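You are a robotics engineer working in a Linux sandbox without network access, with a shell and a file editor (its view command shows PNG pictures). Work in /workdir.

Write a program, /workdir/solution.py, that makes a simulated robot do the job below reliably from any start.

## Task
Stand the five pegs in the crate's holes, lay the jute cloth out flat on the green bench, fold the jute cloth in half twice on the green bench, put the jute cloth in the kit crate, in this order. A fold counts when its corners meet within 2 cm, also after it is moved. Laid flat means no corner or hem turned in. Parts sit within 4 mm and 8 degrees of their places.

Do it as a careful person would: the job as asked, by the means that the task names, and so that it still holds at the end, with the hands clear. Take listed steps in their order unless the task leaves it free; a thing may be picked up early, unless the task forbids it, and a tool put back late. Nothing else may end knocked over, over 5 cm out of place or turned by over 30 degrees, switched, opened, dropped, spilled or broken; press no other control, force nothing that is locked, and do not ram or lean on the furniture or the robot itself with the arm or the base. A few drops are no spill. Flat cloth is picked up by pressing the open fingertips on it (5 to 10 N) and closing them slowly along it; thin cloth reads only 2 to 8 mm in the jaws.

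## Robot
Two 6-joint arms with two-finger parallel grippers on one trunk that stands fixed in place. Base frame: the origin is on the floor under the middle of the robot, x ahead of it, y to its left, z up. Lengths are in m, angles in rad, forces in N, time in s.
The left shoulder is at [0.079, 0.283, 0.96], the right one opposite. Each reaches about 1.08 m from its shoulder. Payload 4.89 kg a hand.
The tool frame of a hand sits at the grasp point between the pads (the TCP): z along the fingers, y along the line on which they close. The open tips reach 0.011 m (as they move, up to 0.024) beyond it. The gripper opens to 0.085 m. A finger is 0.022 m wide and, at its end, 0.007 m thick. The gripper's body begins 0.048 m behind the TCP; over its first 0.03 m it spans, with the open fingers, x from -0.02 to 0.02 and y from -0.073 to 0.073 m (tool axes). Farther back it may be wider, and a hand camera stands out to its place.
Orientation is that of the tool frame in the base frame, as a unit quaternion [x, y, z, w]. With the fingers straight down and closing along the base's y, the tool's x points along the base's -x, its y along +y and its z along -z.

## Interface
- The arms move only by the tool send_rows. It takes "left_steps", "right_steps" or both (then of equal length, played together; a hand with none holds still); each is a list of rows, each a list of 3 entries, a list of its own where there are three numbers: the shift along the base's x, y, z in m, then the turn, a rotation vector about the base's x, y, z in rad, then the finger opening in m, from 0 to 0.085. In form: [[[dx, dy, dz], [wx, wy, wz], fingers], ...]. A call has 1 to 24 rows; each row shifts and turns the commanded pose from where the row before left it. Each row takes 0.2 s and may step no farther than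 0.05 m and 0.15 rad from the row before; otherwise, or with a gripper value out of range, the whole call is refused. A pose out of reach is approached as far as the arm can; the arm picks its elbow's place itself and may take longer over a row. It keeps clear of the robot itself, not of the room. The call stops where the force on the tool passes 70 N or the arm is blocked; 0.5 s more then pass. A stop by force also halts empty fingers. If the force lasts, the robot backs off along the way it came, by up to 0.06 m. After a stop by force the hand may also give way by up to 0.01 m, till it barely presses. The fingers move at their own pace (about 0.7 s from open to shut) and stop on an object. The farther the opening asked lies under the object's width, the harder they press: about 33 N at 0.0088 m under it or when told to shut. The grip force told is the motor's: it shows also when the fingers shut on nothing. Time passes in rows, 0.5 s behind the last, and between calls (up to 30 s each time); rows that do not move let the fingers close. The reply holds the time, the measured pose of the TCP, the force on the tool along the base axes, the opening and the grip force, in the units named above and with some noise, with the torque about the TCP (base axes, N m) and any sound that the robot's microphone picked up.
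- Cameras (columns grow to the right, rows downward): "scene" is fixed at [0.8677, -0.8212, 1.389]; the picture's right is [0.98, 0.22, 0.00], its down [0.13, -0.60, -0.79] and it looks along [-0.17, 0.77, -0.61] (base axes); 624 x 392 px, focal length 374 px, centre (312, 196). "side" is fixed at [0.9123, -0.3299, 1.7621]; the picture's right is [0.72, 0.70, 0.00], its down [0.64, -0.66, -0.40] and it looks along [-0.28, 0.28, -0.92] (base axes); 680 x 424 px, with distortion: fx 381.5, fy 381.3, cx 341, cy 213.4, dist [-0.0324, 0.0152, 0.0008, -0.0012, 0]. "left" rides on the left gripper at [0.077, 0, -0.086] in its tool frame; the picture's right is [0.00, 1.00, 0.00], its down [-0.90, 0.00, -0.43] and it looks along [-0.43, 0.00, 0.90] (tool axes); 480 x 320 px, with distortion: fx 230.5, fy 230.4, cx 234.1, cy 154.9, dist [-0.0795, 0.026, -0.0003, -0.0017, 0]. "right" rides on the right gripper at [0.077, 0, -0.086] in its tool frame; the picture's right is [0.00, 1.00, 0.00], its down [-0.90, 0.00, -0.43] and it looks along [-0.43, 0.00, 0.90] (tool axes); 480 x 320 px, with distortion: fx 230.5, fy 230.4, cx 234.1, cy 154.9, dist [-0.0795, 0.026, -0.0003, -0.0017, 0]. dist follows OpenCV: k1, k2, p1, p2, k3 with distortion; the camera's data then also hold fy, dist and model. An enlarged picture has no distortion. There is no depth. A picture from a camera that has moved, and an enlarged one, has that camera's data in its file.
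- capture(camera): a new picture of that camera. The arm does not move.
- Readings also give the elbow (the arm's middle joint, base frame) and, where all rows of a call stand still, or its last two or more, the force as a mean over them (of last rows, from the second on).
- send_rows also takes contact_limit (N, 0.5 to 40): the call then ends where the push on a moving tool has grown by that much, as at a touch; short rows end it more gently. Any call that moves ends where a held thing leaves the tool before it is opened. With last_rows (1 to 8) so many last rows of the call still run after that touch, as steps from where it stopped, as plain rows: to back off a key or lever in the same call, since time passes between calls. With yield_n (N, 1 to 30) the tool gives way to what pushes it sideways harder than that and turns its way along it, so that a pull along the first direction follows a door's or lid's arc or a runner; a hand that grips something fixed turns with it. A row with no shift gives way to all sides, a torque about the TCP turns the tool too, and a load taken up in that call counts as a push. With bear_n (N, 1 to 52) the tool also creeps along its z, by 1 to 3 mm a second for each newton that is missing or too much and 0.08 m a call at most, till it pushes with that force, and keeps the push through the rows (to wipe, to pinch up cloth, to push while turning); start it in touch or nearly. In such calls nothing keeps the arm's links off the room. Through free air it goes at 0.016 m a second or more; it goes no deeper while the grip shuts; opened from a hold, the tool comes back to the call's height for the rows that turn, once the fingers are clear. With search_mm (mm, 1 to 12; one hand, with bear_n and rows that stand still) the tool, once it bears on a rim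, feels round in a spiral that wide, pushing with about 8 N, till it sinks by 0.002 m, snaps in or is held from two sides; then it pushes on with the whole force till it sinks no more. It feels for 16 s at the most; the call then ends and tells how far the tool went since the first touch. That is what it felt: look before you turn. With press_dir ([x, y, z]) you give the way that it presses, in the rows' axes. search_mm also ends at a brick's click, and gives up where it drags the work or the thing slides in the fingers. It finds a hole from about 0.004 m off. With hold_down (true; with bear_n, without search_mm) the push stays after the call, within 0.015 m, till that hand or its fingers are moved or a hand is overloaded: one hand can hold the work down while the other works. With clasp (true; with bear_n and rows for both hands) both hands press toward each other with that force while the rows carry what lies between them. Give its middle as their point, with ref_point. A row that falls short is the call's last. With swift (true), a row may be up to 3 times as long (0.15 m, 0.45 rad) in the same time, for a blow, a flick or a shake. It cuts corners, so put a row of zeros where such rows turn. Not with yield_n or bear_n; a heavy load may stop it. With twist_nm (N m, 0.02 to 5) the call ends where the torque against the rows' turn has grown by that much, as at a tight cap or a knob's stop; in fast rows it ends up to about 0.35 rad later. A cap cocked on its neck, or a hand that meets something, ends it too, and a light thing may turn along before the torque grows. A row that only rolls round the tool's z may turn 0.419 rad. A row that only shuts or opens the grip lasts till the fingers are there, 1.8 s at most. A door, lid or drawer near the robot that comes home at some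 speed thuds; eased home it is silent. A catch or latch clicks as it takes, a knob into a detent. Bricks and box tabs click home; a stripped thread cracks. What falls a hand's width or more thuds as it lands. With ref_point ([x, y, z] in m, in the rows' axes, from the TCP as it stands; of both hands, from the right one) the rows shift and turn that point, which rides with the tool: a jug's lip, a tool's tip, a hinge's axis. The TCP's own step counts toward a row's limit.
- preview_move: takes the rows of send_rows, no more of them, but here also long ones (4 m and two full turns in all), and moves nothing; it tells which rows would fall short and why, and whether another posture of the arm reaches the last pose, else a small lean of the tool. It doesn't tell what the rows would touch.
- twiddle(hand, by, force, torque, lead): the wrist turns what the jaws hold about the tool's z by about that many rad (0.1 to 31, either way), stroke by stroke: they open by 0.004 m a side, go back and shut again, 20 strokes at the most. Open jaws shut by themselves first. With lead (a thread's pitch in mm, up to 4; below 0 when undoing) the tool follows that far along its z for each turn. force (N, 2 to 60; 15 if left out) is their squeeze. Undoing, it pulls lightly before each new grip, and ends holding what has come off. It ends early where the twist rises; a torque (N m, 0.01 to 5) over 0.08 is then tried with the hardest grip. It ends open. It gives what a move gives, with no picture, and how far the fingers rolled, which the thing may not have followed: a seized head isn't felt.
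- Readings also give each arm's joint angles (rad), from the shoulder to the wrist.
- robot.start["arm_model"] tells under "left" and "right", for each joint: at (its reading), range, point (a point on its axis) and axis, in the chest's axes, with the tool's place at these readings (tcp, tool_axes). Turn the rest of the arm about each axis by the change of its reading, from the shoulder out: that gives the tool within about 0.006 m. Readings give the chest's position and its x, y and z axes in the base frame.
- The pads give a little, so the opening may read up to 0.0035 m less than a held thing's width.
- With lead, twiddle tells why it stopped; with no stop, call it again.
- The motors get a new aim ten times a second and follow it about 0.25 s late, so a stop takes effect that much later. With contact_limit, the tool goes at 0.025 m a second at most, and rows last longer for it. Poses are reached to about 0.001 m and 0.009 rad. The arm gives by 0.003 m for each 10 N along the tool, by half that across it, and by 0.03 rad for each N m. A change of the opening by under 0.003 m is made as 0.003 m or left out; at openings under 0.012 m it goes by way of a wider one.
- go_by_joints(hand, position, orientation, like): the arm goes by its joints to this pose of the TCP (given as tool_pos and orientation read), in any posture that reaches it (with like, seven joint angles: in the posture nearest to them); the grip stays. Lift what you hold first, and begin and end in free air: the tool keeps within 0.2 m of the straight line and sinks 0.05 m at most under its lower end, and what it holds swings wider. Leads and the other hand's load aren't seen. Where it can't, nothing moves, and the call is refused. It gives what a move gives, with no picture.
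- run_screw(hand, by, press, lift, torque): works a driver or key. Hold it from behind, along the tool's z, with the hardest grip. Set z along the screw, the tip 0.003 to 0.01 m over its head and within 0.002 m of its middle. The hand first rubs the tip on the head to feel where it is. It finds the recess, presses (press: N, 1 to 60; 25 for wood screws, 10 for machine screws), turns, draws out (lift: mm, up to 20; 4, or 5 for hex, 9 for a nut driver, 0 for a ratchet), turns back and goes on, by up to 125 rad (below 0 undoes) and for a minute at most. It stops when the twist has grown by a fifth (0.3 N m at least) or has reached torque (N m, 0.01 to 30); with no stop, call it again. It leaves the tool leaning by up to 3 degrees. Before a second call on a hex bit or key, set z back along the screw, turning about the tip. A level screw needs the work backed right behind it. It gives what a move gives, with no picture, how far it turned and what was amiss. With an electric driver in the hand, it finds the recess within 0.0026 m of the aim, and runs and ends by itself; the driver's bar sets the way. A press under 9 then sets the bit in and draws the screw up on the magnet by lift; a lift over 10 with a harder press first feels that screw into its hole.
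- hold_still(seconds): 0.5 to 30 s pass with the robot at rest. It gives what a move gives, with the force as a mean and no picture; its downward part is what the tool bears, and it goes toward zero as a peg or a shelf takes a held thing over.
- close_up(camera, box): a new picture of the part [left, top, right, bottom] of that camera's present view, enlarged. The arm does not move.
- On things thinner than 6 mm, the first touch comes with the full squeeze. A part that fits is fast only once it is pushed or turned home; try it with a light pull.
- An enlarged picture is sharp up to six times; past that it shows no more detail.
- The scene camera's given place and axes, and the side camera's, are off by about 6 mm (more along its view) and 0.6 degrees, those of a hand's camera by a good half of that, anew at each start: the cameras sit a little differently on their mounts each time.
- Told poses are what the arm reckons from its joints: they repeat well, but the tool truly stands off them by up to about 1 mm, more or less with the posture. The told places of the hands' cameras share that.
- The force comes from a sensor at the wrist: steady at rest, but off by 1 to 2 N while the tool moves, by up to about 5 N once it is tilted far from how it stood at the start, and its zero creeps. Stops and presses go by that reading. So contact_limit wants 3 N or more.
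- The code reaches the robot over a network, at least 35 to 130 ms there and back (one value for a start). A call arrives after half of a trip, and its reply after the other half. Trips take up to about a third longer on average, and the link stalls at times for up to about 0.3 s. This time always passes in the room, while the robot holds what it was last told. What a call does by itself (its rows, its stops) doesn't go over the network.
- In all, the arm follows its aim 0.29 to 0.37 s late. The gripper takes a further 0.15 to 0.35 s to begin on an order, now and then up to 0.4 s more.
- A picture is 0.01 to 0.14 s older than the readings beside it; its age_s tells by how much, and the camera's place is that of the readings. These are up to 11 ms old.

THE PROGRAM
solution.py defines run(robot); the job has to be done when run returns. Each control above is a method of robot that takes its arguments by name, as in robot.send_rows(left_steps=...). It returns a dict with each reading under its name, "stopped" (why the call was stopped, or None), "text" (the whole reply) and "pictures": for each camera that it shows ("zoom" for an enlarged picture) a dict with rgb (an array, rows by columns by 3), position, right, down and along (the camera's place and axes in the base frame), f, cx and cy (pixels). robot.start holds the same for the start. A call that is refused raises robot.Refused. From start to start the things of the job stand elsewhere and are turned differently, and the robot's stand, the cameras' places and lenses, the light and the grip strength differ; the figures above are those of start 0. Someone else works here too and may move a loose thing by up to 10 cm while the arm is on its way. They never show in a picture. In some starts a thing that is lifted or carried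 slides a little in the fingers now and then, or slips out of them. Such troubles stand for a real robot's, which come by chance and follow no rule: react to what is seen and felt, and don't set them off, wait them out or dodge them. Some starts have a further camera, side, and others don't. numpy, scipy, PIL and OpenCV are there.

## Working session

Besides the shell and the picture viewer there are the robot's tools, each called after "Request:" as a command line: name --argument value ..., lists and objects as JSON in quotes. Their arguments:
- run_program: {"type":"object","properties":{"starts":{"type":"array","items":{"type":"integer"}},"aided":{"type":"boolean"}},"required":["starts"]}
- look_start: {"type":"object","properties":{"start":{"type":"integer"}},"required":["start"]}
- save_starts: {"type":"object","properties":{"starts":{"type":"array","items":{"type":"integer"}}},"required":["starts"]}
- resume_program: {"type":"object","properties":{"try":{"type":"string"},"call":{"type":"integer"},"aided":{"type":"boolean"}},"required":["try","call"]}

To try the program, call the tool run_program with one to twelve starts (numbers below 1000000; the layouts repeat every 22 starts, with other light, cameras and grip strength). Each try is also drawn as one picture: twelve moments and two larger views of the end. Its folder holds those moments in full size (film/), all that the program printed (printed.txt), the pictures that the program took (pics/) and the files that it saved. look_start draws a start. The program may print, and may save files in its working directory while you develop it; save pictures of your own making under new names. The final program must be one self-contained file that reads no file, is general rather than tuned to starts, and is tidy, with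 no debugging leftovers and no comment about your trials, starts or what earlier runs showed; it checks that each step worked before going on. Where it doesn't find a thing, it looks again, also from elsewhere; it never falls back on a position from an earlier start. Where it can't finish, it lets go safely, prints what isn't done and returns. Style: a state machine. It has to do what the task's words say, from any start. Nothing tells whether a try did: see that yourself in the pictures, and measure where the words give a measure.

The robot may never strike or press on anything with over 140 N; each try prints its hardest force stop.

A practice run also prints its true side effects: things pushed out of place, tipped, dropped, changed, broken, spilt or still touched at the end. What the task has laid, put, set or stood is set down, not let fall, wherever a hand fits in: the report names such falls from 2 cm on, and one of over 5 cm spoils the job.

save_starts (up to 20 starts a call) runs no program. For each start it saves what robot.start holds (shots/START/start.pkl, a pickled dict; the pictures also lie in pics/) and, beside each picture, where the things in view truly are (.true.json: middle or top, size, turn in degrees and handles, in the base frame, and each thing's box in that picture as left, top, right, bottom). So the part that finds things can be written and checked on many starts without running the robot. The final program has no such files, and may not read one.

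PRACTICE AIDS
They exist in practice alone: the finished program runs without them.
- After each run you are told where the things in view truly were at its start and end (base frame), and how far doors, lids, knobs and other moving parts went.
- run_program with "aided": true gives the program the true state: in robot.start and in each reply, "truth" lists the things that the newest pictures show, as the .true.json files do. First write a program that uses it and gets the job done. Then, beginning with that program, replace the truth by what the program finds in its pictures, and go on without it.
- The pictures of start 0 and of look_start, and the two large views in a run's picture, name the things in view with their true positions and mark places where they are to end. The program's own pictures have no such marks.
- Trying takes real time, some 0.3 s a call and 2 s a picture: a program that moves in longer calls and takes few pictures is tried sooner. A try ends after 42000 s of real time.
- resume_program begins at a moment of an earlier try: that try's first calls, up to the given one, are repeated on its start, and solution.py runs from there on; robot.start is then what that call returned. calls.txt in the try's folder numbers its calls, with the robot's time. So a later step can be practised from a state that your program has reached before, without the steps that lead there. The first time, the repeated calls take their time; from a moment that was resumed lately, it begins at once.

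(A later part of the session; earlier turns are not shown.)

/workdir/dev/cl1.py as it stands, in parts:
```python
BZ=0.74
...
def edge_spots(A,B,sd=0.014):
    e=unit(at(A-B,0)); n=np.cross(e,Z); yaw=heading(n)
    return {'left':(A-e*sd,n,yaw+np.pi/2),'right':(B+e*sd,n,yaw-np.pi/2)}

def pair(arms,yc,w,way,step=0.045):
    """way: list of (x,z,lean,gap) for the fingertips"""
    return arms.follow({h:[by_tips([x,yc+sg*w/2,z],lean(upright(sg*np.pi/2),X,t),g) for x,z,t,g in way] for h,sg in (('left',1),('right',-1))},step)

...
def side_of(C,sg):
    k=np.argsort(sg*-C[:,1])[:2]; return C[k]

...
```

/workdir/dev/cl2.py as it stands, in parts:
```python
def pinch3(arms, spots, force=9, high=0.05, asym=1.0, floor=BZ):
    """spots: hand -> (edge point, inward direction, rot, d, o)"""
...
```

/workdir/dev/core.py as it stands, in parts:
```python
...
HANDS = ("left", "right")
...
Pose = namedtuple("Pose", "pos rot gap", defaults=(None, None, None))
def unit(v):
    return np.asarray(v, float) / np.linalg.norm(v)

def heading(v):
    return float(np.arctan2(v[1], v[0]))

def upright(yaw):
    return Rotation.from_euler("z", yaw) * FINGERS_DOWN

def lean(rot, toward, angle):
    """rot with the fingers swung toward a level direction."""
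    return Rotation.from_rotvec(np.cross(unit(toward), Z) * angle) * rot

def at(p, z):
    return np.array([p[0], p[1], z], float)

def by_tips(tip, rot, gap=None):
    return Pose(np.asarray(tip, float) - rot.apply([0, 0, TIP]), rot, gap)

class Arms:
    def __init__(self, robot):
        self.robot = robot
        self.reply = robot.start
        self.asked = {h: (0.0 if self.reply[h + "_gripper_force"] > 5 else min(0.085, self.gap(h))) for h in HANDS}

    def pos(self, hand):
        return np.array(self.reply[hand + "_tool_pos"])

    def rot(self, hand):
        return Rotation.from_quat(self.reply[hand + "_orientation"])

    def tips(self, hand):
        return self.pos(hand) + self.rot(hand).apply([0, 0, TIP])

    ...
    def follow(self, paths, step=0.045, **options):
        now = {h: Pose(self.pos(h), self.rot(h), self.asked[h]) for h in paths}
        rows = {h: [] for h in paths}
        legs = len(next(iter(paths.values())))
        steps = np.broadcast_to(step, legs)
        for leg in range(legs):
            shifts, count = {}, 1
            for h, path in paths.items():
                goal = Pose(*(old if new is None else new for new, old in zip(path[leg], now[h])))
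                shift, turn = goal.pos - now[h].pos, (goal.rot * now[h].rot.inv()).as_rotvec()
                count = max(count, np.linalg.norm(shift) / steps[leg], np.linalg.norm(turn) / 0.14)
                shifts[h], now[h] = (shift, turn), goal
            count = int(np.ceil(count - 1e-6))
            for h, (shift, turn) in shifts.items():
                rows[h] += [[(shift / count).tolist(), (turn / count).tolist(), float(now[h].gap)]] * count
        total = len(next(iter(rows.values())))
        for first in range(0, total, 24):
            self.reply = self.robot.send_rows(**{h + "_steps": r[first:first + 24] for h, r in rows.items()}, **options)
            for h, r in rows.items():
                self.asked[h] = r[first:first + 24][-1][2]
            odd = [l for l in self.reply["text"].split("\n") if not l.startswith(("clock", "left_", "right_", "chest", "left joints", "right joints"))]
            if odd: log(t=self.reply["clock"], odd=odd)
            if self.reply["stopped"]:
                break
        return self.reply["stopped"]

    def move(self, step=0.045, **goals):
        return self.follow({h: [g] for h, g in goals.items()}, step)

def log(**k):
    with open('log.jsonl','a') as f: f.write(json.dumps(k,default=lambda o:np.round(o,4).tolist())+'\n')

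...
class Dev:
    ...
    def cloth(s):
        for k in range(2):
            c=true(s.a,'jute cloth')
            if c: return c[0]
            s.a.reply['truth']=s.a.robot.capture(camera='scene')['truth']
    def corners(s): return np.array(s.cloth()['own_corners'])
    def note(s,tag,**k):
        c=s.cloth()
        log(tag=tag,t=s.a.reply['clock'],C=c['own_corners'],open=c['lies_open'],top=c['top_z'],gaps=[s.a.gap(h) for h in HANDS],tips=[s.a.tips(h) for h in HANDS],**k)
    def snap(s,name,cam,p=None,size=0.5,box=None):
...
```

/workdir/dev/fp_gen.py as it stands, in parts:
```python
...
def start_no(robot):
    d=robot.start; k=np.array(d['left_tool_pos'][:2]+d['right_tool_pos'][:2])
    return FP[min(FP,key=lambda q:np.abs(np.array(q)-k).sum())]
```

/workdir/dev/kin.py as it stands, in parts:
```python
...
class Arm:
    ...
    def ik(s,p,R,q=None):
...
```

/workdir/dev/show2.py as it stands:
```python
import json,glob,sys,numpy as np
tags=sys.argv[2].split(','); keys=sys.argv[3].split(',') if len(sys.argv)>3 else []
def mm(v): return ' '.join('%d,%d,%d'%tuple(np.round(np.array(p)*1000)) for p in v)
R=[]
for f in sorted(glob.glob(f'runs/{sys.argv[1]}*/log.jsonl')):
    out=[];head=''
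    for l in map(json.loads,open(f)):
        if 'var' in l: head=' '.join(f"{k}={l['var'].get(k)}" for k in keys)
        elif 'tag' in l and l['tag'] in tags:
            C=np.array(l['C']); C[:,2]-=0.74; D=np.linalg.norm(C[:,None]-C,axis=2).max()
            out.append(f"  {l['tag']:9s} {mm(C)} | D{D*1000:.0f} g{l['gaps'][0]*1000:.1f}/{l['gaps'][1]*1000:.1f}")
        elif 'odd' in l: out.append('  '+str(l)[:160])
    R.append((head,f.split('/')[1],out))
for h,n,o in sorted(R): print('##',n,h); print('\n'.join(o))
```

View /tmp/m1.png

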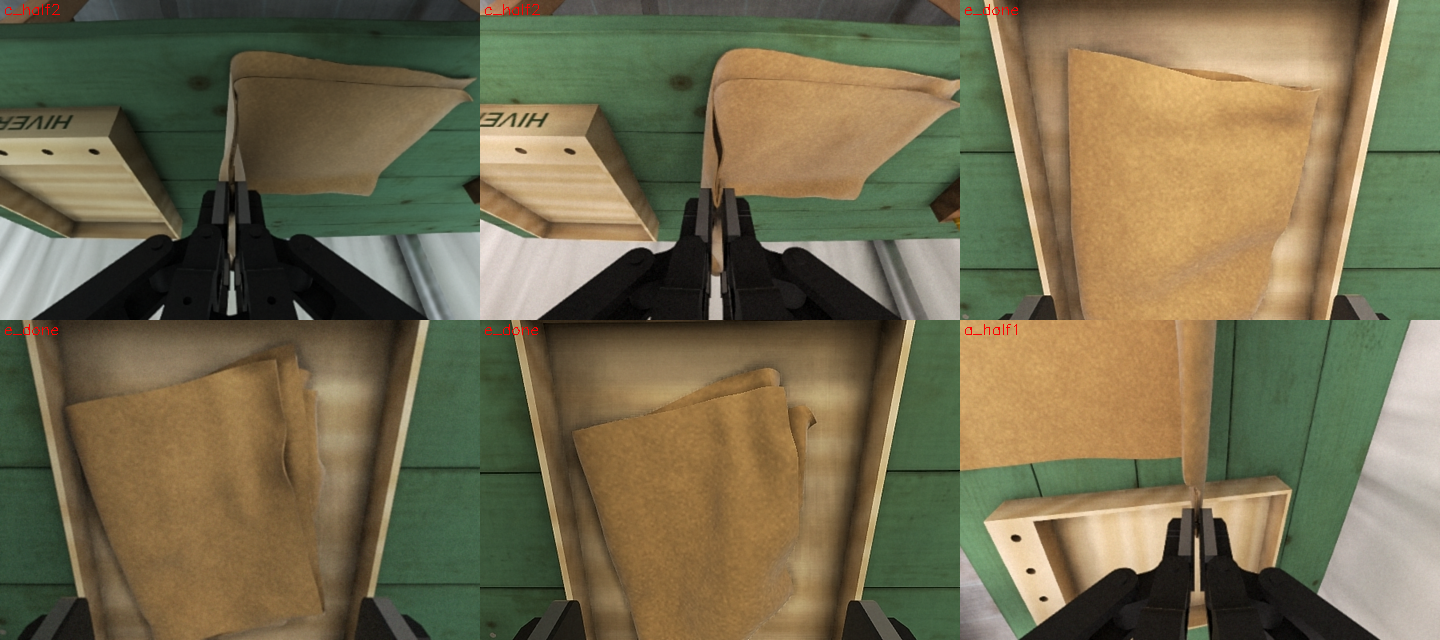

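View /tmp/m2.png

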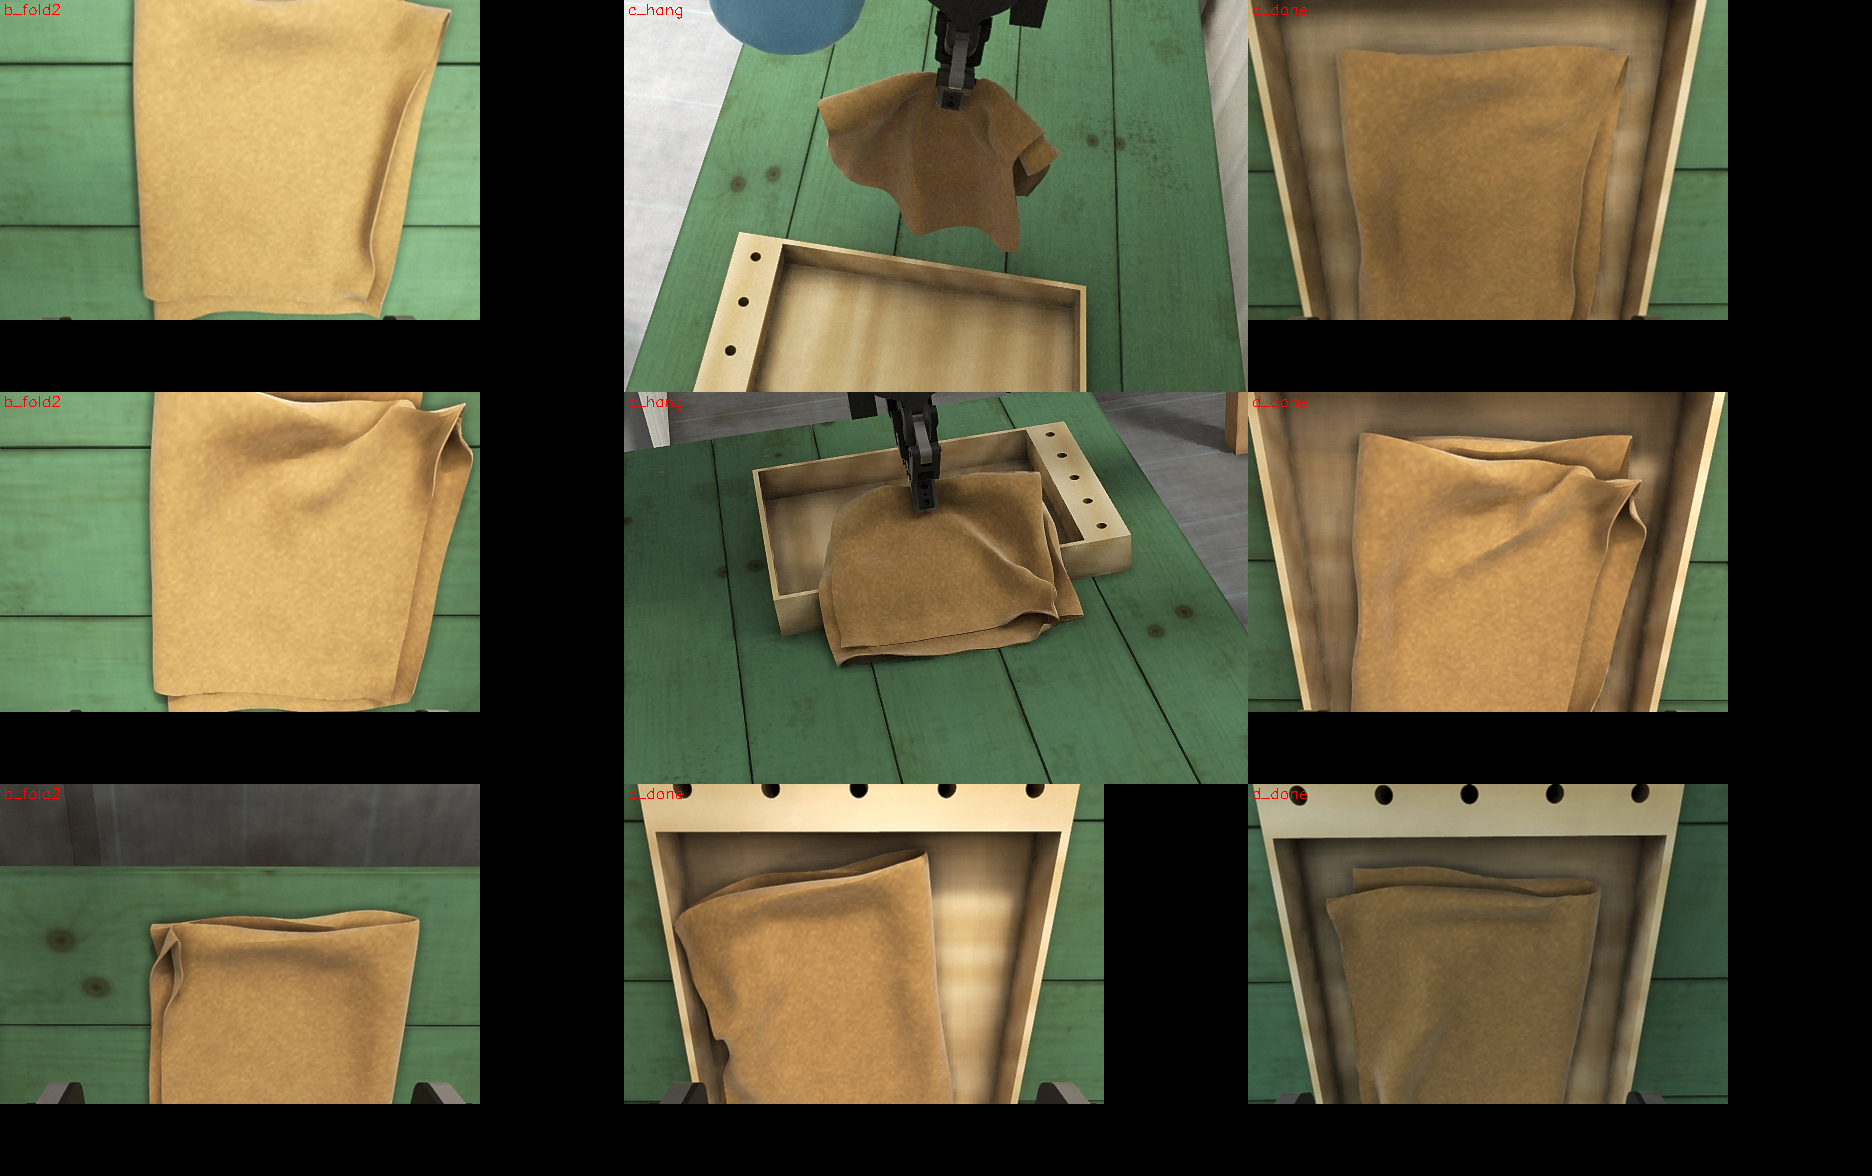

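```bash
cd /workdir; cat > dev/cl4.py <<'E'
def level(sg,pitch=np.pi/2):
    return lean(upright(sg*np.pi/2),X,pitch)
SG={'left':1,'right':-1}
def slide(arms,moves,force=6,gap=0.0):
    """moves: hand -> (from, to, rot)"""
    arms.follow({h:[by_tips(at(a,BZ+0.06),R,gap),by_tips(at(a,BZ+0.007),R)] for h,(a,b,R) in moves.items()},step=[0.045,0.025])
    arms.follow({h:[Pose()]*4+[Pose(arms.pos(h)+at(b-a,0)),Pose()] for h,(a,b,R) in moves.items()},step=0.015,bear_n=force)
    arms.follow({h:[Pose(arms.pos(h)+0.03*Z)] for h in moves},step=0.02)

def face(arms,xb,ys,var,sg=SG):
    R={h:level(sg[h],var['pitch']) for h in ys}
    arms.follow({h:[by_tips([xb-0.05,y,BZ+0.06],R[h],0.06),by_tips([xb-0.05,y,BZ+0.002],R[h]),by_tips([xb-0.004,y,BZ+0.002],R[h])] for h,y in ys.items()},step=[0.045,0.03,0.02])
    arms.follow({h:[Pose(gap=0.03),Pose(gap=0.0)] for h in ys})

def take_near(arms,dv,xb,yc,var,tag):
    C=dv.corners(); near=sorted(range(4),key=lambda k:C[k][0]) if tag!='0' else [0,1,2,3]
    a,b=sorted(near[:2],key=lambda k:-C[k][1]); fa,fb=sorted(near[2:],key=lambda k:-C[k][1])
    e=unit(at(C[a]-C[b],0)); n=np.cross(e,Z); yaw=heading(n); w=np.linalg.norm(C[a]-C[b])-0.04
    ov=var['ov']
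    slide(arms,{'left':(C[a]-e*0.02+n*(ov+0.012),np.array([xb+0.012,yc+w/2,0]),upright(np.pi/2)),'right':(C[b]+e*0.02+n*(ov+0.012),np.array([xb+0.012,yc-w/2,0]),upright(-np.pi/2))}); dv.note('slid'+tag)
    C=dv.corners()
    face(arms,xb,{'left':C[a][1]-0.013,'right':C[b][1]+0.013},var); dv.note('face'+tag)
    dv.snap('a_face'+tag,'right',box=[150,110,330,230])
    return np.linalg.norm(arms.pos('left')-arms.pos('right'))+0.001,fa,fb

def flat4(arms,dv,xb,yc,var):
    w,_,_=take_near(arms,dv,xb,yc,var,'0'); p=var['pitch']; far=xb+0.015+0.435-0.035
    pair(arms,yc,w,[(xb,BZ+0.05,p,None),(xb+0.08,BZ+0.25,0.5,None),(xb+0.1,BZ+0.45,0,None),(xb-0.05,BZ+0.45,0,None),(xb-0.05,BZ+0.37,0,None),(xb+0.05,BZ+0.33,0,None)]); dv.note('hang')
    pair(arms,yc,w,[(far-0.08,BZ+0.08,0.3,None),(far,BZ+var['h'],0.5,None)],step=[0.045,0.025]); dv.note('laid')
    pair(arms,yc,w,[(far,BZ+var['h'],0.5,0.03),(far+0.03,BZ+0.06,0.5,None),(far-0.1,BZ+0.2,0.3,None),(xb+0.05,BZ+0.2,0,0.037)],step=[0.02,0.02,0.045,0.045]); dv.note('flat')

def fold14(arms,dv,xb,yc,var):
    w,fa,fb=take_near(arms,dv,xb,yc,var,'1'); x0=xb+0.045; p=var['pitch']
    pair(arms,yc,w,[(xb,BZ+0.05,p,None),(xb+0.12,BZ+0.3,0.4,None),(xb+0.12,BZ+0.45,0.1,None),(xb-0.05,BZ+0.45,0,None),(xb-0.05,BZ+0.37,0,None),(xb+0.05,BZ+0.33,0,None),(x0+0.255,BZ+0.22,0.3,None),(x0+0.225,BZ+0.15,0.2,None)],step=[0.025]+[0.045]*5+[0.035,0.03]); dv.note('half1')
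    C=dv.corners(); T=edge_spots(C[fa],C[fb],0.013); P={}
    for h,(p,n,yaw) in T.items():
        R=upright(yaw); p=p+n*var['ov']
        P[h]=[by_tips(at(p+n*0.08,BZ+0.10),lean(R,n,0.3)),by_tips(at(p+n*0.02,BZ+0.04),lean(R,n,0.6)),by_tips(at(p,BZ+0.018),lean(R,n,0.8))]
    arms.follow(P,step=[0.03,0.03,0.02]); dv.note('over1')
    arms.follow({h:[Pose(gap=0.015),Pose(arms.pos(h)-0.035*X+0.01*Z),Pose(arms.pos(h)+0.1*Z-0.05*X)] for h in HANDS},step=[0.02,0.02,0.045]); dv.note('folded')

def fold24(arms,dv,xb,var):
    C=dv.corners(); Lc,Rc=side_of(C,1),side_of(C,-1); ov=var['ov']; A,B=Lc.mean(0),Rc.mean(0); kr=np.argsort(C[:,1])[:2]
    slide(arms,{'left':(A-Y*0.02+X*(ov+0.012),np.array([xb+0.012,A[1]-0.02,0]),upright(np.pi/2)),'right':(B+Y*0.02+X*(ov+0.012),np.array([xb+0.012,B[1]+0.02,0]),upright(-np.pi/2))}); dv.note('slid2')
    arms.move(right=Pose(np.array([0.7,-0.25,0.9]),upright(0)))
    C=dv.corners(); A=side_of(C,1).mean(0); Q=np.array(dv.cloth()['corners']); Fq=Q[np.argmax(Q[:,0]+Q[:,1])]
    face(arms,xb,{'left':A[1]-0.013},var); dv.note('face2')
    dv.snap('a_face2','left',box=[150,110,330,230])
    RF=lean(upright(0),X,0.0); F=at(Fq-0.016*X,BZ)
    arms.move(right=Pose(at(F,BZ+0.13),RF))
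    pinch3(arms,{'right':(F,-Y,lean(RF,-Y,0.05),0.035,0.004)}); dv.note('pinched2')
    B=dv.corners()[kr].mean(0); N0=arms.tips('left'); F0=arms.tips('right'); R0=arms.rot('left')
    N1=np.array([N0[0],B[1]+0.013,BZ+0.014]); F1=np.array([F0[0],B[1]+0.035,BZ+var['h2']])
    P={'left':[],'right':[]}
    for s,z,roll in ((0.02,0.035,0.1),(0.25,0.115,0.3),(0.5,0.14,0.5),(0.75,0.105,0.7),(0.93,0.045,0.9),(1,None,1)):
        n=N0+(N1-N0)*s; f=F0+(F1-F0)*s
        if z: n[2]=BZ+z+0.015*np.sin(np.pi*s); f[2]=BZ+z
        P['left'].append(by_tips(n,Rotation.from_rotvec(X*np.pi*roll)*R0)); P['right'].append(by_tips(f,RF))
    arms.follow(P,step=0.03); dv.note('over2')
    dv.snap('b_over2','left')
    arms.follow({'left':[Pose(gap=0.015),Pose(arms.pos('left')-0.04*X),Pose(arms.pos('left')-0.06*X+0.08*Z)],'right':[Pose(gap=0.045),Pose(arms.pos('right')-0.02*Y+0.04*Z),Pose(arms.pos('right')+0.13*Z)]},step=[0.02,0.02,0.045]); dv.note('folded2')
    arms.follow({'left':[Pose(np.array([0.5,0.1,0.85]),level(0,1.0)),Pose(np.array([0.6,0.35,1.0]),upright(0))]})
    arms.move(right=Pose(np.array([0.69,B[1]+0.08,0.97]),upright(0),0.085))
    dv.snap('c_fold2','right',box=[100,50,380,236])

def transfer4(arms,dv,xb,crate,var):
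    C=dv.corners(); B=C.mean(0); ym=B[1]+0.087; ov=var['ov']
    slide(arms,{'right':(np.array([xb+0.14,ym,0]),np.array([xb+0.14+ov+0.01,ym,0]),upright(0))},gap=0.085); dv.note('on')
    slide(arms,{'right':(np.array([xb+0.025+ov,ym,0]),np.array([xb+0.015,ym,0]),upright(0))},gap=0.085); dv.note('off')
    face(arms,xb,{'right':B[1]+var['ty']},var); dv.note('face3')
    dv.snap('a_face3','right',box=[150,110,330,230])
    y=arms.tips('right')[1]; ye=crate[1]-0.087+var['ty']; x1=crate[0]+0.107-0.03; L=0.19; p=var['pitch']
    way=lambda pts:{'right':[by_tips([x,yy,BZ+z],level(-1,t)) for x,yy,z,t in pts]}
    arms.follow(way([(xb,y,0.04,p),(xb+0.08,y,0.16,0.9),(xb+0.15,y,0.26,0.3),(x1-L-0.0,y,0.27,0),(x1-L,ye,0.27,0)]),step=[0.02,0.035,0.035,0.035,0.03]); dv.note('hang3')
    dv.snap('d_hang','scene',[x1-L,ye,BZ+0.15],0.4)
    arms.follow(way([(x1-L-0.005,ye,0.21,0),(x1-L+0.03,ye,0.175,0),(x1-0.04,ye,0.07,0),(x1,ye,0.03,-0.1)]),step=[0.02,0.02,0.03,0.02]); dv.note('in')
    arms.follow({'right':[Pose(gap=0.04),Pose(arms.pos('right')+0.05*Z+0.01*X),Pose(np.array([0.84,-0.37,0.99]),upright(0),0.085)]},step=[0.02,0.02,0.045]); dv.note('done')
    dv.snap('e_done','right',box=[100,50,380,236])
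E
cat > dev/e10.py <<'E'
def run(robot):
    arms=Arms(robot); dv=Dev(arms); s=start_no(robot)
    k=[3,2,13,5].index(s)
    var=dict(pitch=[np.pi/2,1.3][k%2] if 0 else np.pi/2,ov=[0.03,0.024][k%2],h=0.028,h2=0.03,ty=[0.087,0.04][k//2])
    log(s=s,var=var)
    flat4(arms,dv,0.59,-0.02,var)
    fold14(arms,dv,0.59,-0.02,var)
    fold24(arms,dv,0.59,var)
    transfer4(arms,dv,0.59,np.array([0.839,-0.37,0.745]),var)
E
cat dev/core.py dev/fp_gen.py dev/cl1.py dev/cl2.py dev/cl4.py dev/e10.py > solution.py; python3 -c "import solution"
```

```text
(no output)
```

Request:
run_program --starts '[3,2,13,5]' --aided true

```text
start 3: the program ran to its end; ended at 116 s after 51 calls; force stops 2, the hardest at 111 N; side effects: none; picture: runs/013_start3/film.png
truly, at the start (base frame, m): ground peg middle [0.691, 0.36, 0.798], turned -127.0 degrees; ground peg middle [0.749, 0.376, 0.798], turned -127.0 degrees; ground peg middle [0.749, 0.316, 0.798], turned -127.0 degrees; ground peg middle [0.806, 0.333, 0.798], turned -127.0 degrees; ground peg middle [0.806, 0.273, 0.798], turned -127.0 degrees; jute cloth middle [0.867, -0.004, 0.744], its own corners [[0.724, 0.157, 0.741], [0.723, -0.187, 0.742], [0.755, -0.087, 0.742], [0.865, 0.066, 0.743]], 56% lying open; green bench top [0.86, -0.01, 0.74], turned -90.0 degrees; kit crate top [0.839, -0.37, 0.745], turned -90.0 degrees; peg block middle [0.766, 0.336, 0.757], turned -127.0 degrees
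truly, at the end (base frame, m): ground peg middle [0.691, 0.36, 0.798], turned -127.0 degrees; ground peg middle [0.749, 0.376, 0.798], turned -127.0 degrees; ground peg middle [0.749, 0.316, 0.798], turned -127.0 degrees; ground peg middle [0.806, 0.333, 0.798], turned -127.0 degrees; ground peg middle [0.806, 0.273, 0.798], turned -127.0 degrees; jute cloth middle [0.739, -0.067, 0.747], its own corners [[0.764, -0.003, 0.743], [0.558, -0.161, 0.715], [0.611, -0.073, 0.742], [0.764, -0.027, 0.755]], 40% lying open; green bench top [0.86, -0.01, 0.74], turned -90.0 degrees; kit crate top [0.839, -0.37, 0.745], turned -90.0 degrees; kit crate middle [0.82, -0.37, 0.76], turned -90.0 degrees; peg block middle [0.766, 0.336, 0.757], turned -127.0 degrees

start 2: the program ran to its end; ended at 107 s after 51 calls; force stops 1, the hardest at 120 N; side effects: none; picture: runs/013_start2/film.png
truly, at the start (base frame, m): ground peg middle [0.718, 0.284, 0.798], turned -72.0 degrees; ground peg middle [0.737, 0.34, 0.798], turned -72.0 degrees; ground peg middle [0.786, 0.306, 0.798], turned -72.0 degrees; ground peg middle [0.806, 0.363, 0.798], turned -72.0 degrees; ground peg middle [0.855, 0.328, 0.798], turned -72.0 degrees; jute cloth middle [0.778, -0.016, 0.744], its own corners [[0.634, 0.144, 0.741], [0.635, -0.2, 0.742], [0.666, -0.099, 0.742], [0.775, 0.054, 0.743]], 55% lying open; green bench top [0.86, -0.01, 0.74], turned -90.0 degrees; kit crate top [0.839, -0.37, 0.745], turned -90.0 degrees; peg block middle [0.779, 0.332, 0.757], turned -72.0 degrees; kit crate middle [0.82, -0.37, 0.76], turned -90.0 degrees
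truly, at the end (base frame, m): ground peg middle [0.718, 0.284, 0.798], turned -72.0 degrees; ground peg middle [0.737, 0.34, 0.798], turned -72.0 degrees; ground peg middle [0.786, 0.306, 0.798], turned -72.0 degrees; ground peg middle [0.806, 0.363, 0.798], turned -72.0 degrees; ground peg middle [0.855, 0.328, 0.798], turned -72.0 degrees; jute cloth middle [0.801, -0.381, 0.767], its own corners [[0.898, -0.275, 0.749], [0.726, -0.436, 0.767], [0.786, -0.478, 0.777], [0.801, -0.375, 0.746]], 22% lying open; green bench top [0.86, -0.01, 0.74], turned -90.0 degrees; kit crate top [0.839, -0.37, 0.745], turned -90.0 degrees; kit crate middle [0.82, -0.37, 0.76], turned -90.0 degrees; peg block middle [0.779, 0.332, 0.757], turned -72.0 degrees

start 13: the program ran to its end; ended at 110 s after 51 calls; force stops 1, the hardest at 150 N; side effects: none; picture: runs/013_start13/film.png
truly, at the start (base frame, m): ground peg middle [0.676, 0.286, 0.798], turned -95.0 degrees; ground peg middle [0.717, 0.33, 0.798], turned -95.0 degrees; ground peg middle [0.748, 0.279, 0.798], turned -95.0 degrees; ground peg middle [0.788, 0.324, 0.798], turned -95.0 degrees; ground peg middle [0.82, 0.273, 0.798], turned -95.0 degrees; jute cloth middle [0.822, -0.031, 0.743], its own corners [[0.682, 0.133, 0.741], [0.675, -0.211, 0.742], [0.708, -0.111, 0.742], [0.823, 0.039, 0.743]], 55% lying open; green bench top [0.86, -0.01, 0.74], turned -90.0 degrees; kit crate top [0.839, -0.37, 0.745], turned -90.0 degrees; kit crate middle [0.82, -0.37, 0.76], turned -90.0 degrees; peg block middle [0.752, 0.306, 0.757], turned -95.0 degrees
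truly, at the end (base frame, m): ground peg middle [0.676, 0.286, 0.798], turned -95.0 degrees; ground peg middle [0.717, 0.33, 0.798], turned -95.0 degrees; ground peg middle [0.748, 0.279, 0.798], turned -95.0 degrees; ground peg middle [0.788, 0.324, 0.798], turned -95.0 degrees; ground peg middle [0.82, 0.273, 0.798], turned -95.0 degrees; jute cloth middle [0.826, -0.42, 0.766], its own corners [[0.771, -0.377, 0.774], [0.806, -0.485, 0.783], [0.926, -0.484, 0.752], [0.804, -0.337, 0.746]], 21% lying open; green bench top [0.86, -0.01, 0.74], turned -90.0 degrees; kit crate top [0.839, -0.37, 0.745], turned -90.0 degrees; kit crate middle [0.82, -0.37, 0.76], turned -90.0 degrees; peg block middle [0.752, 0.306, 0.757], turned -95.0 degrees

start 5: the program ran to its end; ended at 112 s after 51 calls; force stops 2, the hardest at 113 N; side effects: none; picture: runs/013_start5/film.png
truly, at the start (base frame, m): ground peg middle [0.826, 0.277, 0.798], turned -58.0 degrees; ground peg middle [0.83, 0.336, 0.798], turned -58.0 degrees; ground peg middle [0.887, 0.315, 0.798], turned -58.0 degrees; ground peg middle [0.891, 0.375, 0.798], turned -58.0 degrees; ground peg middle [0.947, 0.354, 0.798], turned -58.0 degrees; jute cloth middle [0.862, -0.003, 0.744], its own corners [[0.682, 0.116, 0.741], [0.769, -0.217, 0.742], [0.774, -0.111, 0.742], [0.843, 0.064, 0.743]], 56% lying open; green bench top [0.86, -0.01, 0.74], turned -90.0 degrees; kit crate top [0.839, -0.37, 0.745], turned -90.0 degrees; peg block middle [0.874, 0.338, 0.757], turned -58.0 degrees; kit crate middle [0.82, -0.37, 0.76], turned -90.0 degrees
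truly, at the end (base frame, m): ground peg middle [0.826, 0.277, 0.798], turned -58.0 degrees; ground peg middle [0.83, 0.336, 0.798], turned -58.0 degrees; ground peg middle [0.887, 0.315, 0.798], turned -58.0 degrees; ground peg middle [0.891, 0.375, 0.798], turned -58.0 degrees; ground peg middle [0.947, 0.354, 0.798], turned -58.0 degrees; jute cloth middle [0.71, -0.098, 0.747], its own corners [[0.551, -0.083, 0.74], [0.566, -0.199, 0.724], [0.59, -0.094, 0.743], [0.767, -0.115, 0.745]], 29% lying open; green bench top [0.86, -0.01, 0.74], turned -90.0 degrees; kit crate top [0.839, -0.37, 0.745], turned -90.0 degrees; kit crate middle [0.82, -0.37, 0.76], turned -90.0 degrees; peg block middle [0.874, 0.338, 0.757], turned -58.0 degrees
```

```bash
cd /workdir; python3 dev/show2.py 013_start[23] slid0,face0,flat,slid1,face1,folded,slid2,face2 ov | cut -c1-230; cat runs/013_start2/calls.txt | head -8
```

```text
## 013_start2 ov=0.024
  slid0     569,150,-5 569,-193,-1 607,-91,2 720,59,3 | D343 g0.0/0.0
  {'t': 10.6, 'odd': ['right hand out of reach, approached as far as the arm can: row 11 (row 11: joint 4 at its end (1 is at the shoulder); short by 0.005 m and 
  face0     569,150,-5 569,-193,-1 607,-91,2 720,59,3 | D343 g0.0/0.0
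  {'t': 14.1, 'odd': ['left hand out of reach, approached as far as the arm can: row 1 (row 1: joint 4 at its end (1 is at the shoulder); short by 0.01 m and 0.03
  flat      569,150,-5 569,-193,-1 607,-91,2 720,59,3 | D343 g36.8/36.8
  slid1     568,151,-5 569,-193,-1 606,-91,2 720,59,3 | D344 g0.0/0.0
  {'t': 29.5, 'odd': ['right hand out of reach, approached as far as the arm can: row 11 (row 11: joint 4 at its end (1 is at the shoulder); short by 0.005 m and 
  face1     568,151,-5 569,-193,-1 606,-91,2 720,59,3 | D344 g0.0/0.0
  {'t': 32.9, 'odd': ['left hand out of reach, approached as far as the arm can: row 1 (row 1: joint 4 at its end (1 is at the shoulder); short by 0.01 m and 0.03
  {'t': 34.3, 'odd': ['stops so far: 1, the hardest at 120 N', 'stopped in row 5 (left hand): the force on the tool passed its limit at 120 N (the readings are fr
  {'t': 38.6, 'odd': ['stops so far: 1, the hardest at 120 N']}
  {'t': 41.0, 'odd': ['stops so far: 1, the hardest at 120 N']}
  folded    571,150,-7 569,-193,-2 606,-91,2 720,59,3 | D343 g14.8/14.8
  {'t': 43.9, 'odd': ['stops so far: 1, the hardest at 120 N']}
  {'t': 46.9, 'odd': ['stops so far: 1, the hardest at 120 N']}
  {'t': 48.0, 'odd': ['stops so far: 1, the hardest at 120 N']}
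  slid2     580,148,-69 578,-204,-60 557,-99,-11 663,58,3 | D352 g0.0/0.0
  {'t': 51.2, 'odd': ['stops so far: 1, the hardest at 120 N']}
  {'t': 54.5, 'odd': ['left hand out of reach, approached as far as the arm can: row 13 (row 13: joint 4 at its end (1 is at the shoulder); short by 0.01 m and 0.
  {'t': 56.3, 'odd': ['stops so far: 1, the hardest at 120 N']}
  face2     577,148,-69 578,-204,-60 557,-99,-11 663,58,3 | D352 g0.0/0.0
  {'t': 59.0, 'odd': ['stops so far: 1, the hardest at 120 N']}
  {'t': 60.4, 'odd': ['right hand out of reach, approached as far as the arm can: row 3 (row 3: the arm would meet the other arm; short by 0.014 m and 0.0 rad)', 
  {'t': 61.3, 'odd': ["right hand out of reach, approached as far as the arm can: row 1 (row 1: the arm would meet the robot's body; short by 0.0 m and 0.0 rad)",
  {'t': 62.9, 'odd': ['left hand out of reach, approached as far as the arm can: row 1 (row 1: the arm would meet the other arm; short by 0.002 m and 0.105 rad)',
  {'t': 64.1, 'odd': ['stops so far: 1, the hardest at 120 N']}
  {'t': 66.2, 'odd': ['left hand out of reach, approached as far as the arm can: row 3 (row 3: joint 4 at its end (1 is at the shoulder); short by 0.008 m and 0.0
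  {'t': 70.7, 'odd': ['stops so far: 1, the hardest at 120 N']}
  {'t': 72.7, 'odd': ['stops so far: 1, the hardest at 120 N']}
  {'t': 75.1, 'odd': ['stops so far: 1, the hardest at 120 N']}
  {'t': 77.5, 'odd': ['stops so far: 1, the hardest at 120 N']}
  {'t': 78.7, 'odd': ['stops so far: 1, the hardest at 120 N']}
  {'t': 80.6, 'odd': ['stops so far: 1, the hardest at 120 N']}
  {'t': 83.0, 'odd': ['stops so far: 1, the hardest at 120 N']}
  {'t': 84.2, 'odd': ['stops so far: 1, the hardest at 120 N']}
  {'t': 88.9, 'odd': ['stops so far: 1, the hardest at 120 N']}
  {'t': 90.9, 'odd': ['stops so far: 1, the hardest at 120 N']}
  {'t': 96.6, 'odd': ['stops so far: 1, the hardest at 120 N']}
  {'t': 98.5, 'odd': ['stops so far: 1, the hardest at 120 N']}
  {'t': 102.6, 'odd': ['stops so far: 1, the hardest at 120 N']}
  {'t': 107.2, 'odd': ['stops so far: 1, the hardest at 120 N']}
## 013_start3 ov=0.03
  slid0     564,150,-10 565,-191,-6 602,-90,2 715,61,3 | D341 g0.0/0.0
  {'t': 11.7, 'odd': ['right hand out of reach, approached as far as the arm can: row 11 (row 11: joint 4 at its end (1 is at the shoulder); short by 0.005 m and 
  face0     564,150,-10 565,-191,-6 602,-90,2 715,61,3 | D341 g0.0/0.0
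  {'t': 15.0, 'odd': ['left hand out of reach, approached as far as the arm can: row 1 (row 1: joint 4 at its end (1 is at the shoulder); short by 0.01 m and 0.03
  flat      564,150,-10 565,-191,-6 602,-90,2 715,61,3 | D341 g36.9/36.9
  slid1     564,151,-12 563,-191,-8 600,-90,2 713,61,3 | D342 g0.0/0.0
  {'t': 30.7, 'odd': ['right hand out of reach, approached as far as the arm can: row 11 (row 11: joint 4 at its end (1 is at the shoulder); short by 0.004 m and 
  face1     564,151,-12 563,-191,-8 600,-90,2 713,61,3 | D342 g0.0/0.0
  {'t': 34.0, 'odd': ['left hand out of reach, approached as far as the arm can: row 1 (row 1: joint 4 at its end (1 is at the shoulder); short by 0.01 m and 0.03
  {'t': 35.4, 'odd': ['stops so far: 1, the hardest at 111 N', 'stopped in row 5 (left hand): the force on the tool passed its limit at 111 N (the readings are fr
  {'t': 39.3, 'odd': ['stops so far: 1, the hardest at 111 N']}
  {'t': 41.7, 'odd': ['stops so far: 1, the hardest at 111 N']}
  folded    632,100,113 563,-191,-11 599,-90,2 711,58,11 | D324 g14.8/14.8
  {'t': 43.9, 'odd': ['stops so far: 2, the hardest at 111 N', 'stopped in row 9 (left hand): the force on the tool passed its limit at 94 N (the readings are fro
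  {'t': 47.2, 'odd': ['stops so far: 2, the hardest at 111 N']}
  {'t': 48.3, 'odd': ['stops so far: 2, the hardest at 111 N']}
  slid2     699,65,4 563,-192,-11 599,-90,2 710,61,3 | D293 g0.0/0.0
  {'t': 51.8, 'odd': ['stops so far: 2, the hardest at 111 N']}
  {'t': 55.7, 'odd': ['stops so far: 2, the hardest at 111 N']}
  {'t': 58.1, 'odd': ['stops so far: 2, the hardest at 111 N']}
  face2     699,65,4 563,-192,-11 599,-90,2 710,61,3 | D293 g0.0/0.0
  {'t': 60.9, 'odd': ['stops so far: 2, the hardest at 111 N']}
  {'t': 62.4, 'odd': ['stops so far: 2, the hardest at 111 N']}
  {'t': 66.1, 'odd': ['stops so far: 2, the hardest at 111 N']}
  {'t': 71.7, 'odd': ['stops so far: 2, the hardest at 111 N']}
  {'t': 72.8, 'odd': ['stops so far: 2, the hardest at 111 N']}
  {'t': 75.5, 'odd': ['stops so far: 2, the hardest at 111 N']}
  {'t': 80.3, 'odd': ['stops so far: 2, the hardest at 111 N']}
  {'t': 81.8, 'odd': ['stops so far: 2, the hardest at 111 N']}
  {'t': 84.0, 'odd': ['stops so far: 2, the hardest at 111 N']}
  {'t': 86.3, 'odd': ['stops so far: 2, the hardest at 111 N']}
  {'t': 87.4, 'odd': ['stops so far: 2, the hardest at 111 N']}
  {'t': 89.4, 'odd': ['stops so far: 2, the hardest at 111 N']}
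  {'t': 91.7, 'odd': ['stops so far: 2, the hardest at 111 N']}
  {'t': 92.8, 'odd': ['stops so far: 2, the hardest at 111 N']}
  {'t': 97.5, 'odd': ['stops so far: 2, the hardest at 111 N']}
  {'t': 99.8, 'odd': ['stops so far: 2, the hardest at 111 N']}
  {'t': 105.4, 'odd': ['stops so far: 2, the hardest at 111 N']}
  {'t': 107.0, 'odd': ['stops so far: 2, the hardest at 111 N']}
  {'t': 111.0, 'odd': ['stops so far: 2, the hardest at 111 N']}
  {'t': 115.5, 'odd': ['stops so far: 2, the hardest at 111 N']}
1 3.8 s send_rows
2 6.5 s send_rows
3 7.7 s send_rows
4 10.6 s send_rows
5 13.0 s send_rows
6 13.1 s close_up
7 14.1 s send_rows
8 17.4 s send_rows
```

View /workdir/runs/013_start2/film.png

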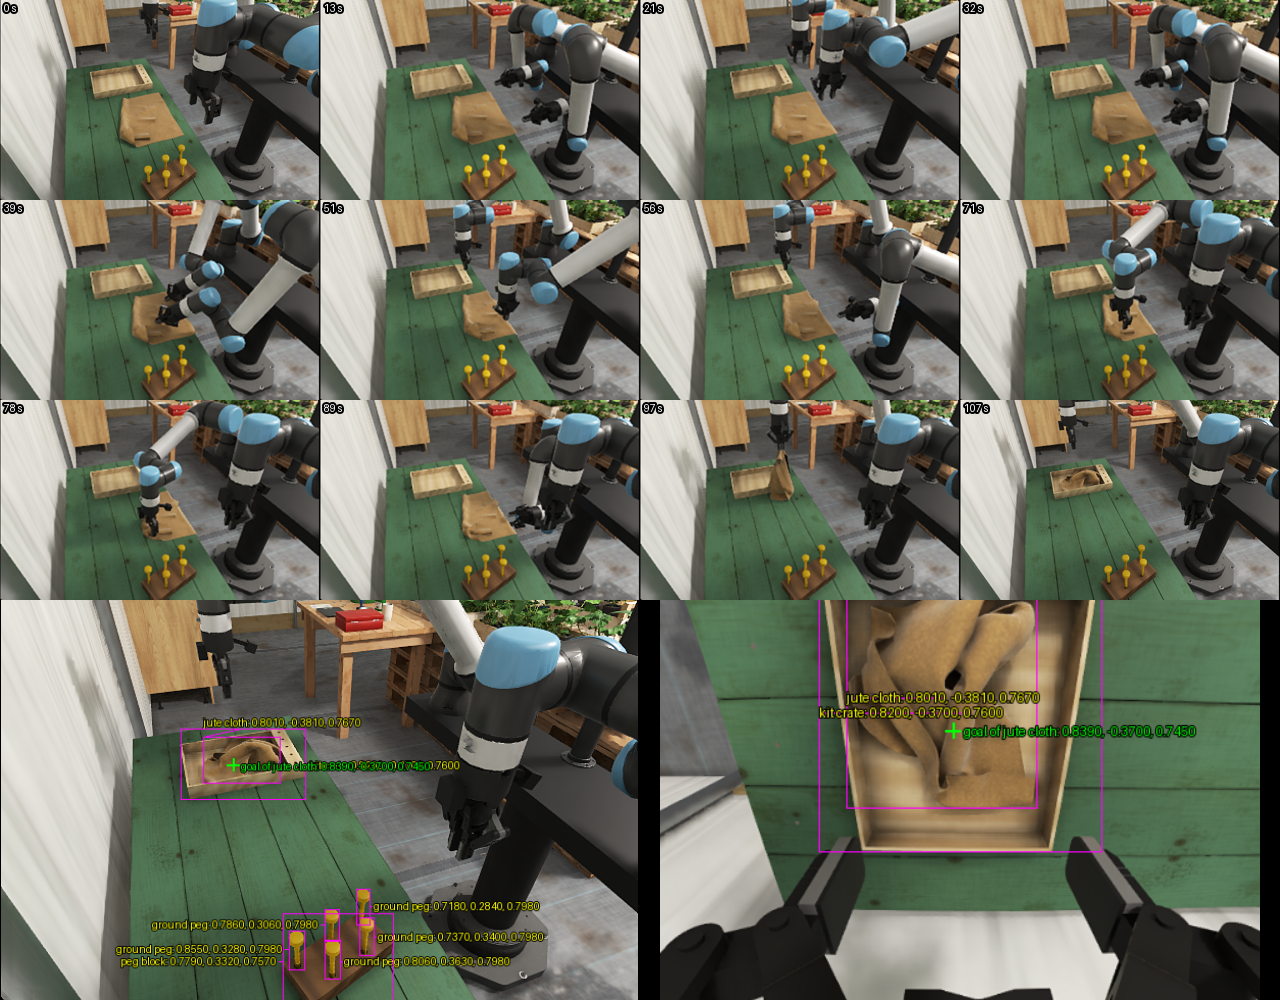

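```bash
cd /workdir; grep -m3 "out of reach" runs/013_start2/log.jsonl | cut -c1-600; grep -h "meet" runs/013_start2/log.jsonl | cut -c1-400; python3 - <<'E'
import sys,pickle,numpy as np
sys.path.insert(0,'dev')
from kin import Arm
from core import *
st=pickle.load(open('shots/2/start.pkl','rb'))
np.set_printoptions(precision=2,suppress=True,linewidth=150)
for h in HANDS:
    m=st['arm_model'][h]; print(h); print(np.array(m['range']).T, np.array(m['at'])); print(np.round(np.c_[m['point'],m['axis']],3))
A=Arm(st,'left')
for y in (0.24,0.16,0,-0.16):
  for x in (0.586,0.55):
    for p in (1.2,1.4,1.57):
        R=lean(upright(np.pi/2),X,p); P=by_tips([x,y,0.742],R)
        q=A.at.copy()
        for t in np.linspace(0.1,1,8):
            q,e=A.ik(P.pos,lean(upright(np.pi/2*t),X,p*t),q)
        print(y,x,p,q,round(e,4))
E
```

```text
{"t": 10.6, "odd": ["right hand out of reach, approached as far as the arm can: row 11 (row 11: joint 4 at its end (1 is at the shoulder); short by 0.005 m and 0.07 rad)"]}
{"t": 14.1, "odd": ["left hand out of reach, approached as far as the arm can: row 1 (row 1: joint 4 at its end (1 is at the shoulder); short by 0.01 m and 0.035 rad)", "right hand out of reach, approached as far as the arm can: row 1 (row 1: joint 4 at its end (1 is at the shoulder); short by 0.017 m and 0.087 rad)"]}
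{"t": 29.5, "odd": ["right hand out of reach, approached as far as the arm can: row 11 (row 11: joint 4 at its end (1 is at the shoulder); short by 0.005 m and 0.07 rad)"]}
{"t": 60.4, "odd": ["right hand out of reach, approached as far as the arm can: row 3 (row 3: the arm would meet the other arm; short by 0.014 m and 0.0 rad)", "stops so far: 1, the hardest at 120 N"]}
{"t": 61.3, "odd": ["right hand out of reach, approached as far as the arm can: row 1 (row 1: the arm would meet the robot's body; short by 0.0 m and 0.0 rad)", "stops so far: 1, the hardest at 120 N"]}
{"t": 62.9, "odd": ["left hand out of reach, approached as far as the arm can: row 1 (row 1: the arm would meet the other arm; short by 0.002 m and 0.105 rad)", "stops so far: 1, the hardest at 120 N"]}
left
[[-2.97 -1.66  0.    0.03 -1.15 -2.97 -3.05]
 [ 2.97  1.95  0.    2.86  4.76  2.97  3.05]] [-0.04  0.33  0.    1.46  1.79  1.57 -0.04]
[[ 0.06  0.42  0.    0.    0.   -1.  ]
 [ 0.07  0.28  0.   -0.04  1.    0.  ]
 [ 0.07  0.28  0.    0.    0.    0.  ]
 [ 0.2   0.42  0.4  -0.04  1.    0.  ]
 [ 0.58  0.43  0.32  0.04 -1.    0.  ]
 [ 0.58  0.3   0.32  1.    0.04  0.  ]
 [ 0.69  0.31  0.21 -0.    0.    1.  ]]
right
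[[-2.97 -1.66  0.    0.03 -1.15 -2.97 -3.05]
 [ 2.97  1.95  0.    2.86  4.76  2.97  3.05]] [0.02 0.26 0.   1.51 1.77 1.57 0.02]
[[ 0.06 -0.42  0.    0.    0.    1.  ]
 [ 0.06 -0.28  0.   -0.01  1.    0.  ]
 [ 0.06 -0.28  0.    0.    0.    0.  ]
 [ 0.17 -0.41  0.41 -0.01  1.    0.  ]
 [ 0.55 -0.41  0.33  0.01 -1.    0.  ]
 [ 0.55 -0.28  0.33 -1.   -0.01 -0.  ]
 [ 0.65 -0.28  0.23  0.   -0.   -1.  ]]
0.24 0.586 1.2 [0.16 1.2  2.28 4.67 1.72 1.63] 0.0
0.24 0.586 1.4 [0.16 1.35 2.17 4.76 1.73 1.6 ] 0.061
0.24 0.586 1.57 [0.17 1.47 2.06 4.76 1.74 1.57] 0.1362
0.24 0.55 1.2 [0.18 1.24 2.35 4.76 1.74 1.64] 0.0058
0.24 0.55 1.4 [0.19 1.4  2.24 4.76 1.76 1.6 ] 0.1085
0.24 0.55 1.57 [0.19 1.53 2.15 4.76 1.76 1.57] 0.1908
0.16 0.586 1.2 [0.39 1.16 2.17 4.5  1.93 1.72] 0.0
0.16 0.586 1.4 [0.41 1.3  2.05 4.74 1.97 1.64] 0.0
0.16 0.586 1.57 [0.41 1.42 1.93 4.76 1.98 1.57] 0.0593
0.16 0.55 1.2 [0.43 1.17 2.23 4.57 1.97 1.74] 0.0
0.16 0.55 1.4 [0.45 1.32 2.11 4.76 2.02 1.65] 0.019
0.16 0.55 1.57 [0.46 1.44 1.99 4.76 2.03 1.57] 0.0906
0 0.586 1.2 [0.72 1.14 1.87 4.1  2.23 1.88] 0.0
0 0.586 1.4 [0.74 1.29 1.73 4.36 2.29 1.72] 0.0
0 0.586 1.57 [0.74 1.41 1.59 4.57 2.31 1.57] 0.0
0 0.55 1.2 [0.77 1.13 1.92 4.13 2.27 1.91] 0.0
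0 0.55 1.4 [0.79 1.28 1.79 4.4  2.35 1.74] 0.0
0 0.55 1.57 [0.79 1.4  1.65 4.62 2.37 1.57] 0.0
-0.16 0.586 1.2 [0.91 1.22 1.45 3.68 2.4  2.01] 0.0
-0.16 0.586 1.4 [0.93 1.38 1.29 3.96 2.48 1.8 ] 0.0
-0.16 0.586 1.57 [0.94 1.52 1.1  4.19 2.51 1.57] 0.0
-0.16 0.55 1.2 [0.96 1.2  1.51 3.69 2.44 2.05] 0.0
-0.16 0.55 1.4 [0.98 1.36 1.35 3.98 2.53 1.82] 0.0
-0.16 0.55 1.57 [0.98 1.5  1.15 4.23 2.56 1.57] 0.0
```

```bash
cd /workdir; python3 - <<'E'
s=open('dev/core.py').read()
s=s.replace('''"left joints", "right joints"))]''','''"left joints", "right joints", "stops so far"))]''')
s=s.replace('''            if self.reply["stopped"]:
                break''','''            if self.reply["stopped"] or "out of reach" in self.reply["text"]:
                raise SystemExit''').replace('raise SystemExit','raise Halt').replace('class Arms:','class Halt(Exception): pass\n\nclass Arms:')
open('dev/core.py','w').write(s)
s=open('dev/cl4.py').read()
a=s.index('def face('); b=s.index('def take_near')
s=s[:a]+'''def reach_of(gap): return np.interp(gap,[0.02,0.04,0.06,0.085],[0.024,0.022,0.0185,0.011])
def face(arms,xb,ys,var,sg=SG):
    p=var['pitch']; R={h:level(sg[h],p) for h in ys}; a=np.array([np.sin(p),0,-np.cos(p)]); c=np.array([-np.cos(p),0,-np.sin(p)])
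    def low(h,x,z,g): return Pose(np.array([xb+x,ys[h],BZ+z])-a*reach_of(g)-c*g/2,R[h],g)
    arms.follow({h:[low(h,-0.045,0.03,0.06),low(h,-0.045,-0.036,0.06),low(h,-0.004,-0.036,0.06),low(h,-0.006,-0.003,0.06)] for h in ys},step=[0.045,0.025,0.015,0.015])
    G=[0.06,0.048,0.036,0.024,0.013,0.0,0.0]
    arms.follow({h:[Pose(low(h,-0.006,-0.003,g0).pos,None,g) for g0,g in zip(G,G[1:])] for h in ys})

'''+s[b:]
s=s.replace("Rotation.from_rotvec(X*np.pi*roll)*R0","R0*Rotation.from_rotvec(Z*np.pi*roll)")
s=s.replace("(xb,BZ+0.05,p,None)","(xb,BZ+0.05,p-0.1,None)").replace("(xb,y,0.04,p)","(xb,y,0.04,p-0.1)")
s=s.replace("Pose(arms.pos('left')-0.04*X),Pose(arms.pos('left')-0.06*X+0.08*Z)","Pose(arms.pos('left')-0.04*X+0.012*Z),Pose(arms.pos('left')-0.05*X+0.08*Z)")
open('dev/cl4.py','w').write(s)
E
cat > dev/e10.py <<'E'
def run(robot):
    try: job(robot)
    except Halt: print('halt')
def job(robot):
    arms=Arms(robot); dv=Dev(arms); s=start_no(robot)
    k=[3,2,13,5].index(s)
    var=dict(pitch=1.15,ov=[0.032,0.026][k%2],h=0.028,h2=0.03,ty=[0.087,0.04][k//2])
    log(s=s,var=var)
    flat4(arms,dv,0.59,-0.02,var)
    fold14(arms,dv,0.59,-0.02,var)
    fold24(arms,dv,0.59,var)
    transfer4(arms,dv,0.59,np.array([0.839,-0.37,0.745]),var)
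E
cat dev/core.py dev/fp_gen.py dev/cl1.py dev/cl2.py dev/cl4.py dev/e10.py > solution.py; python3 -c "import solution"
```

```text
(no output)
```

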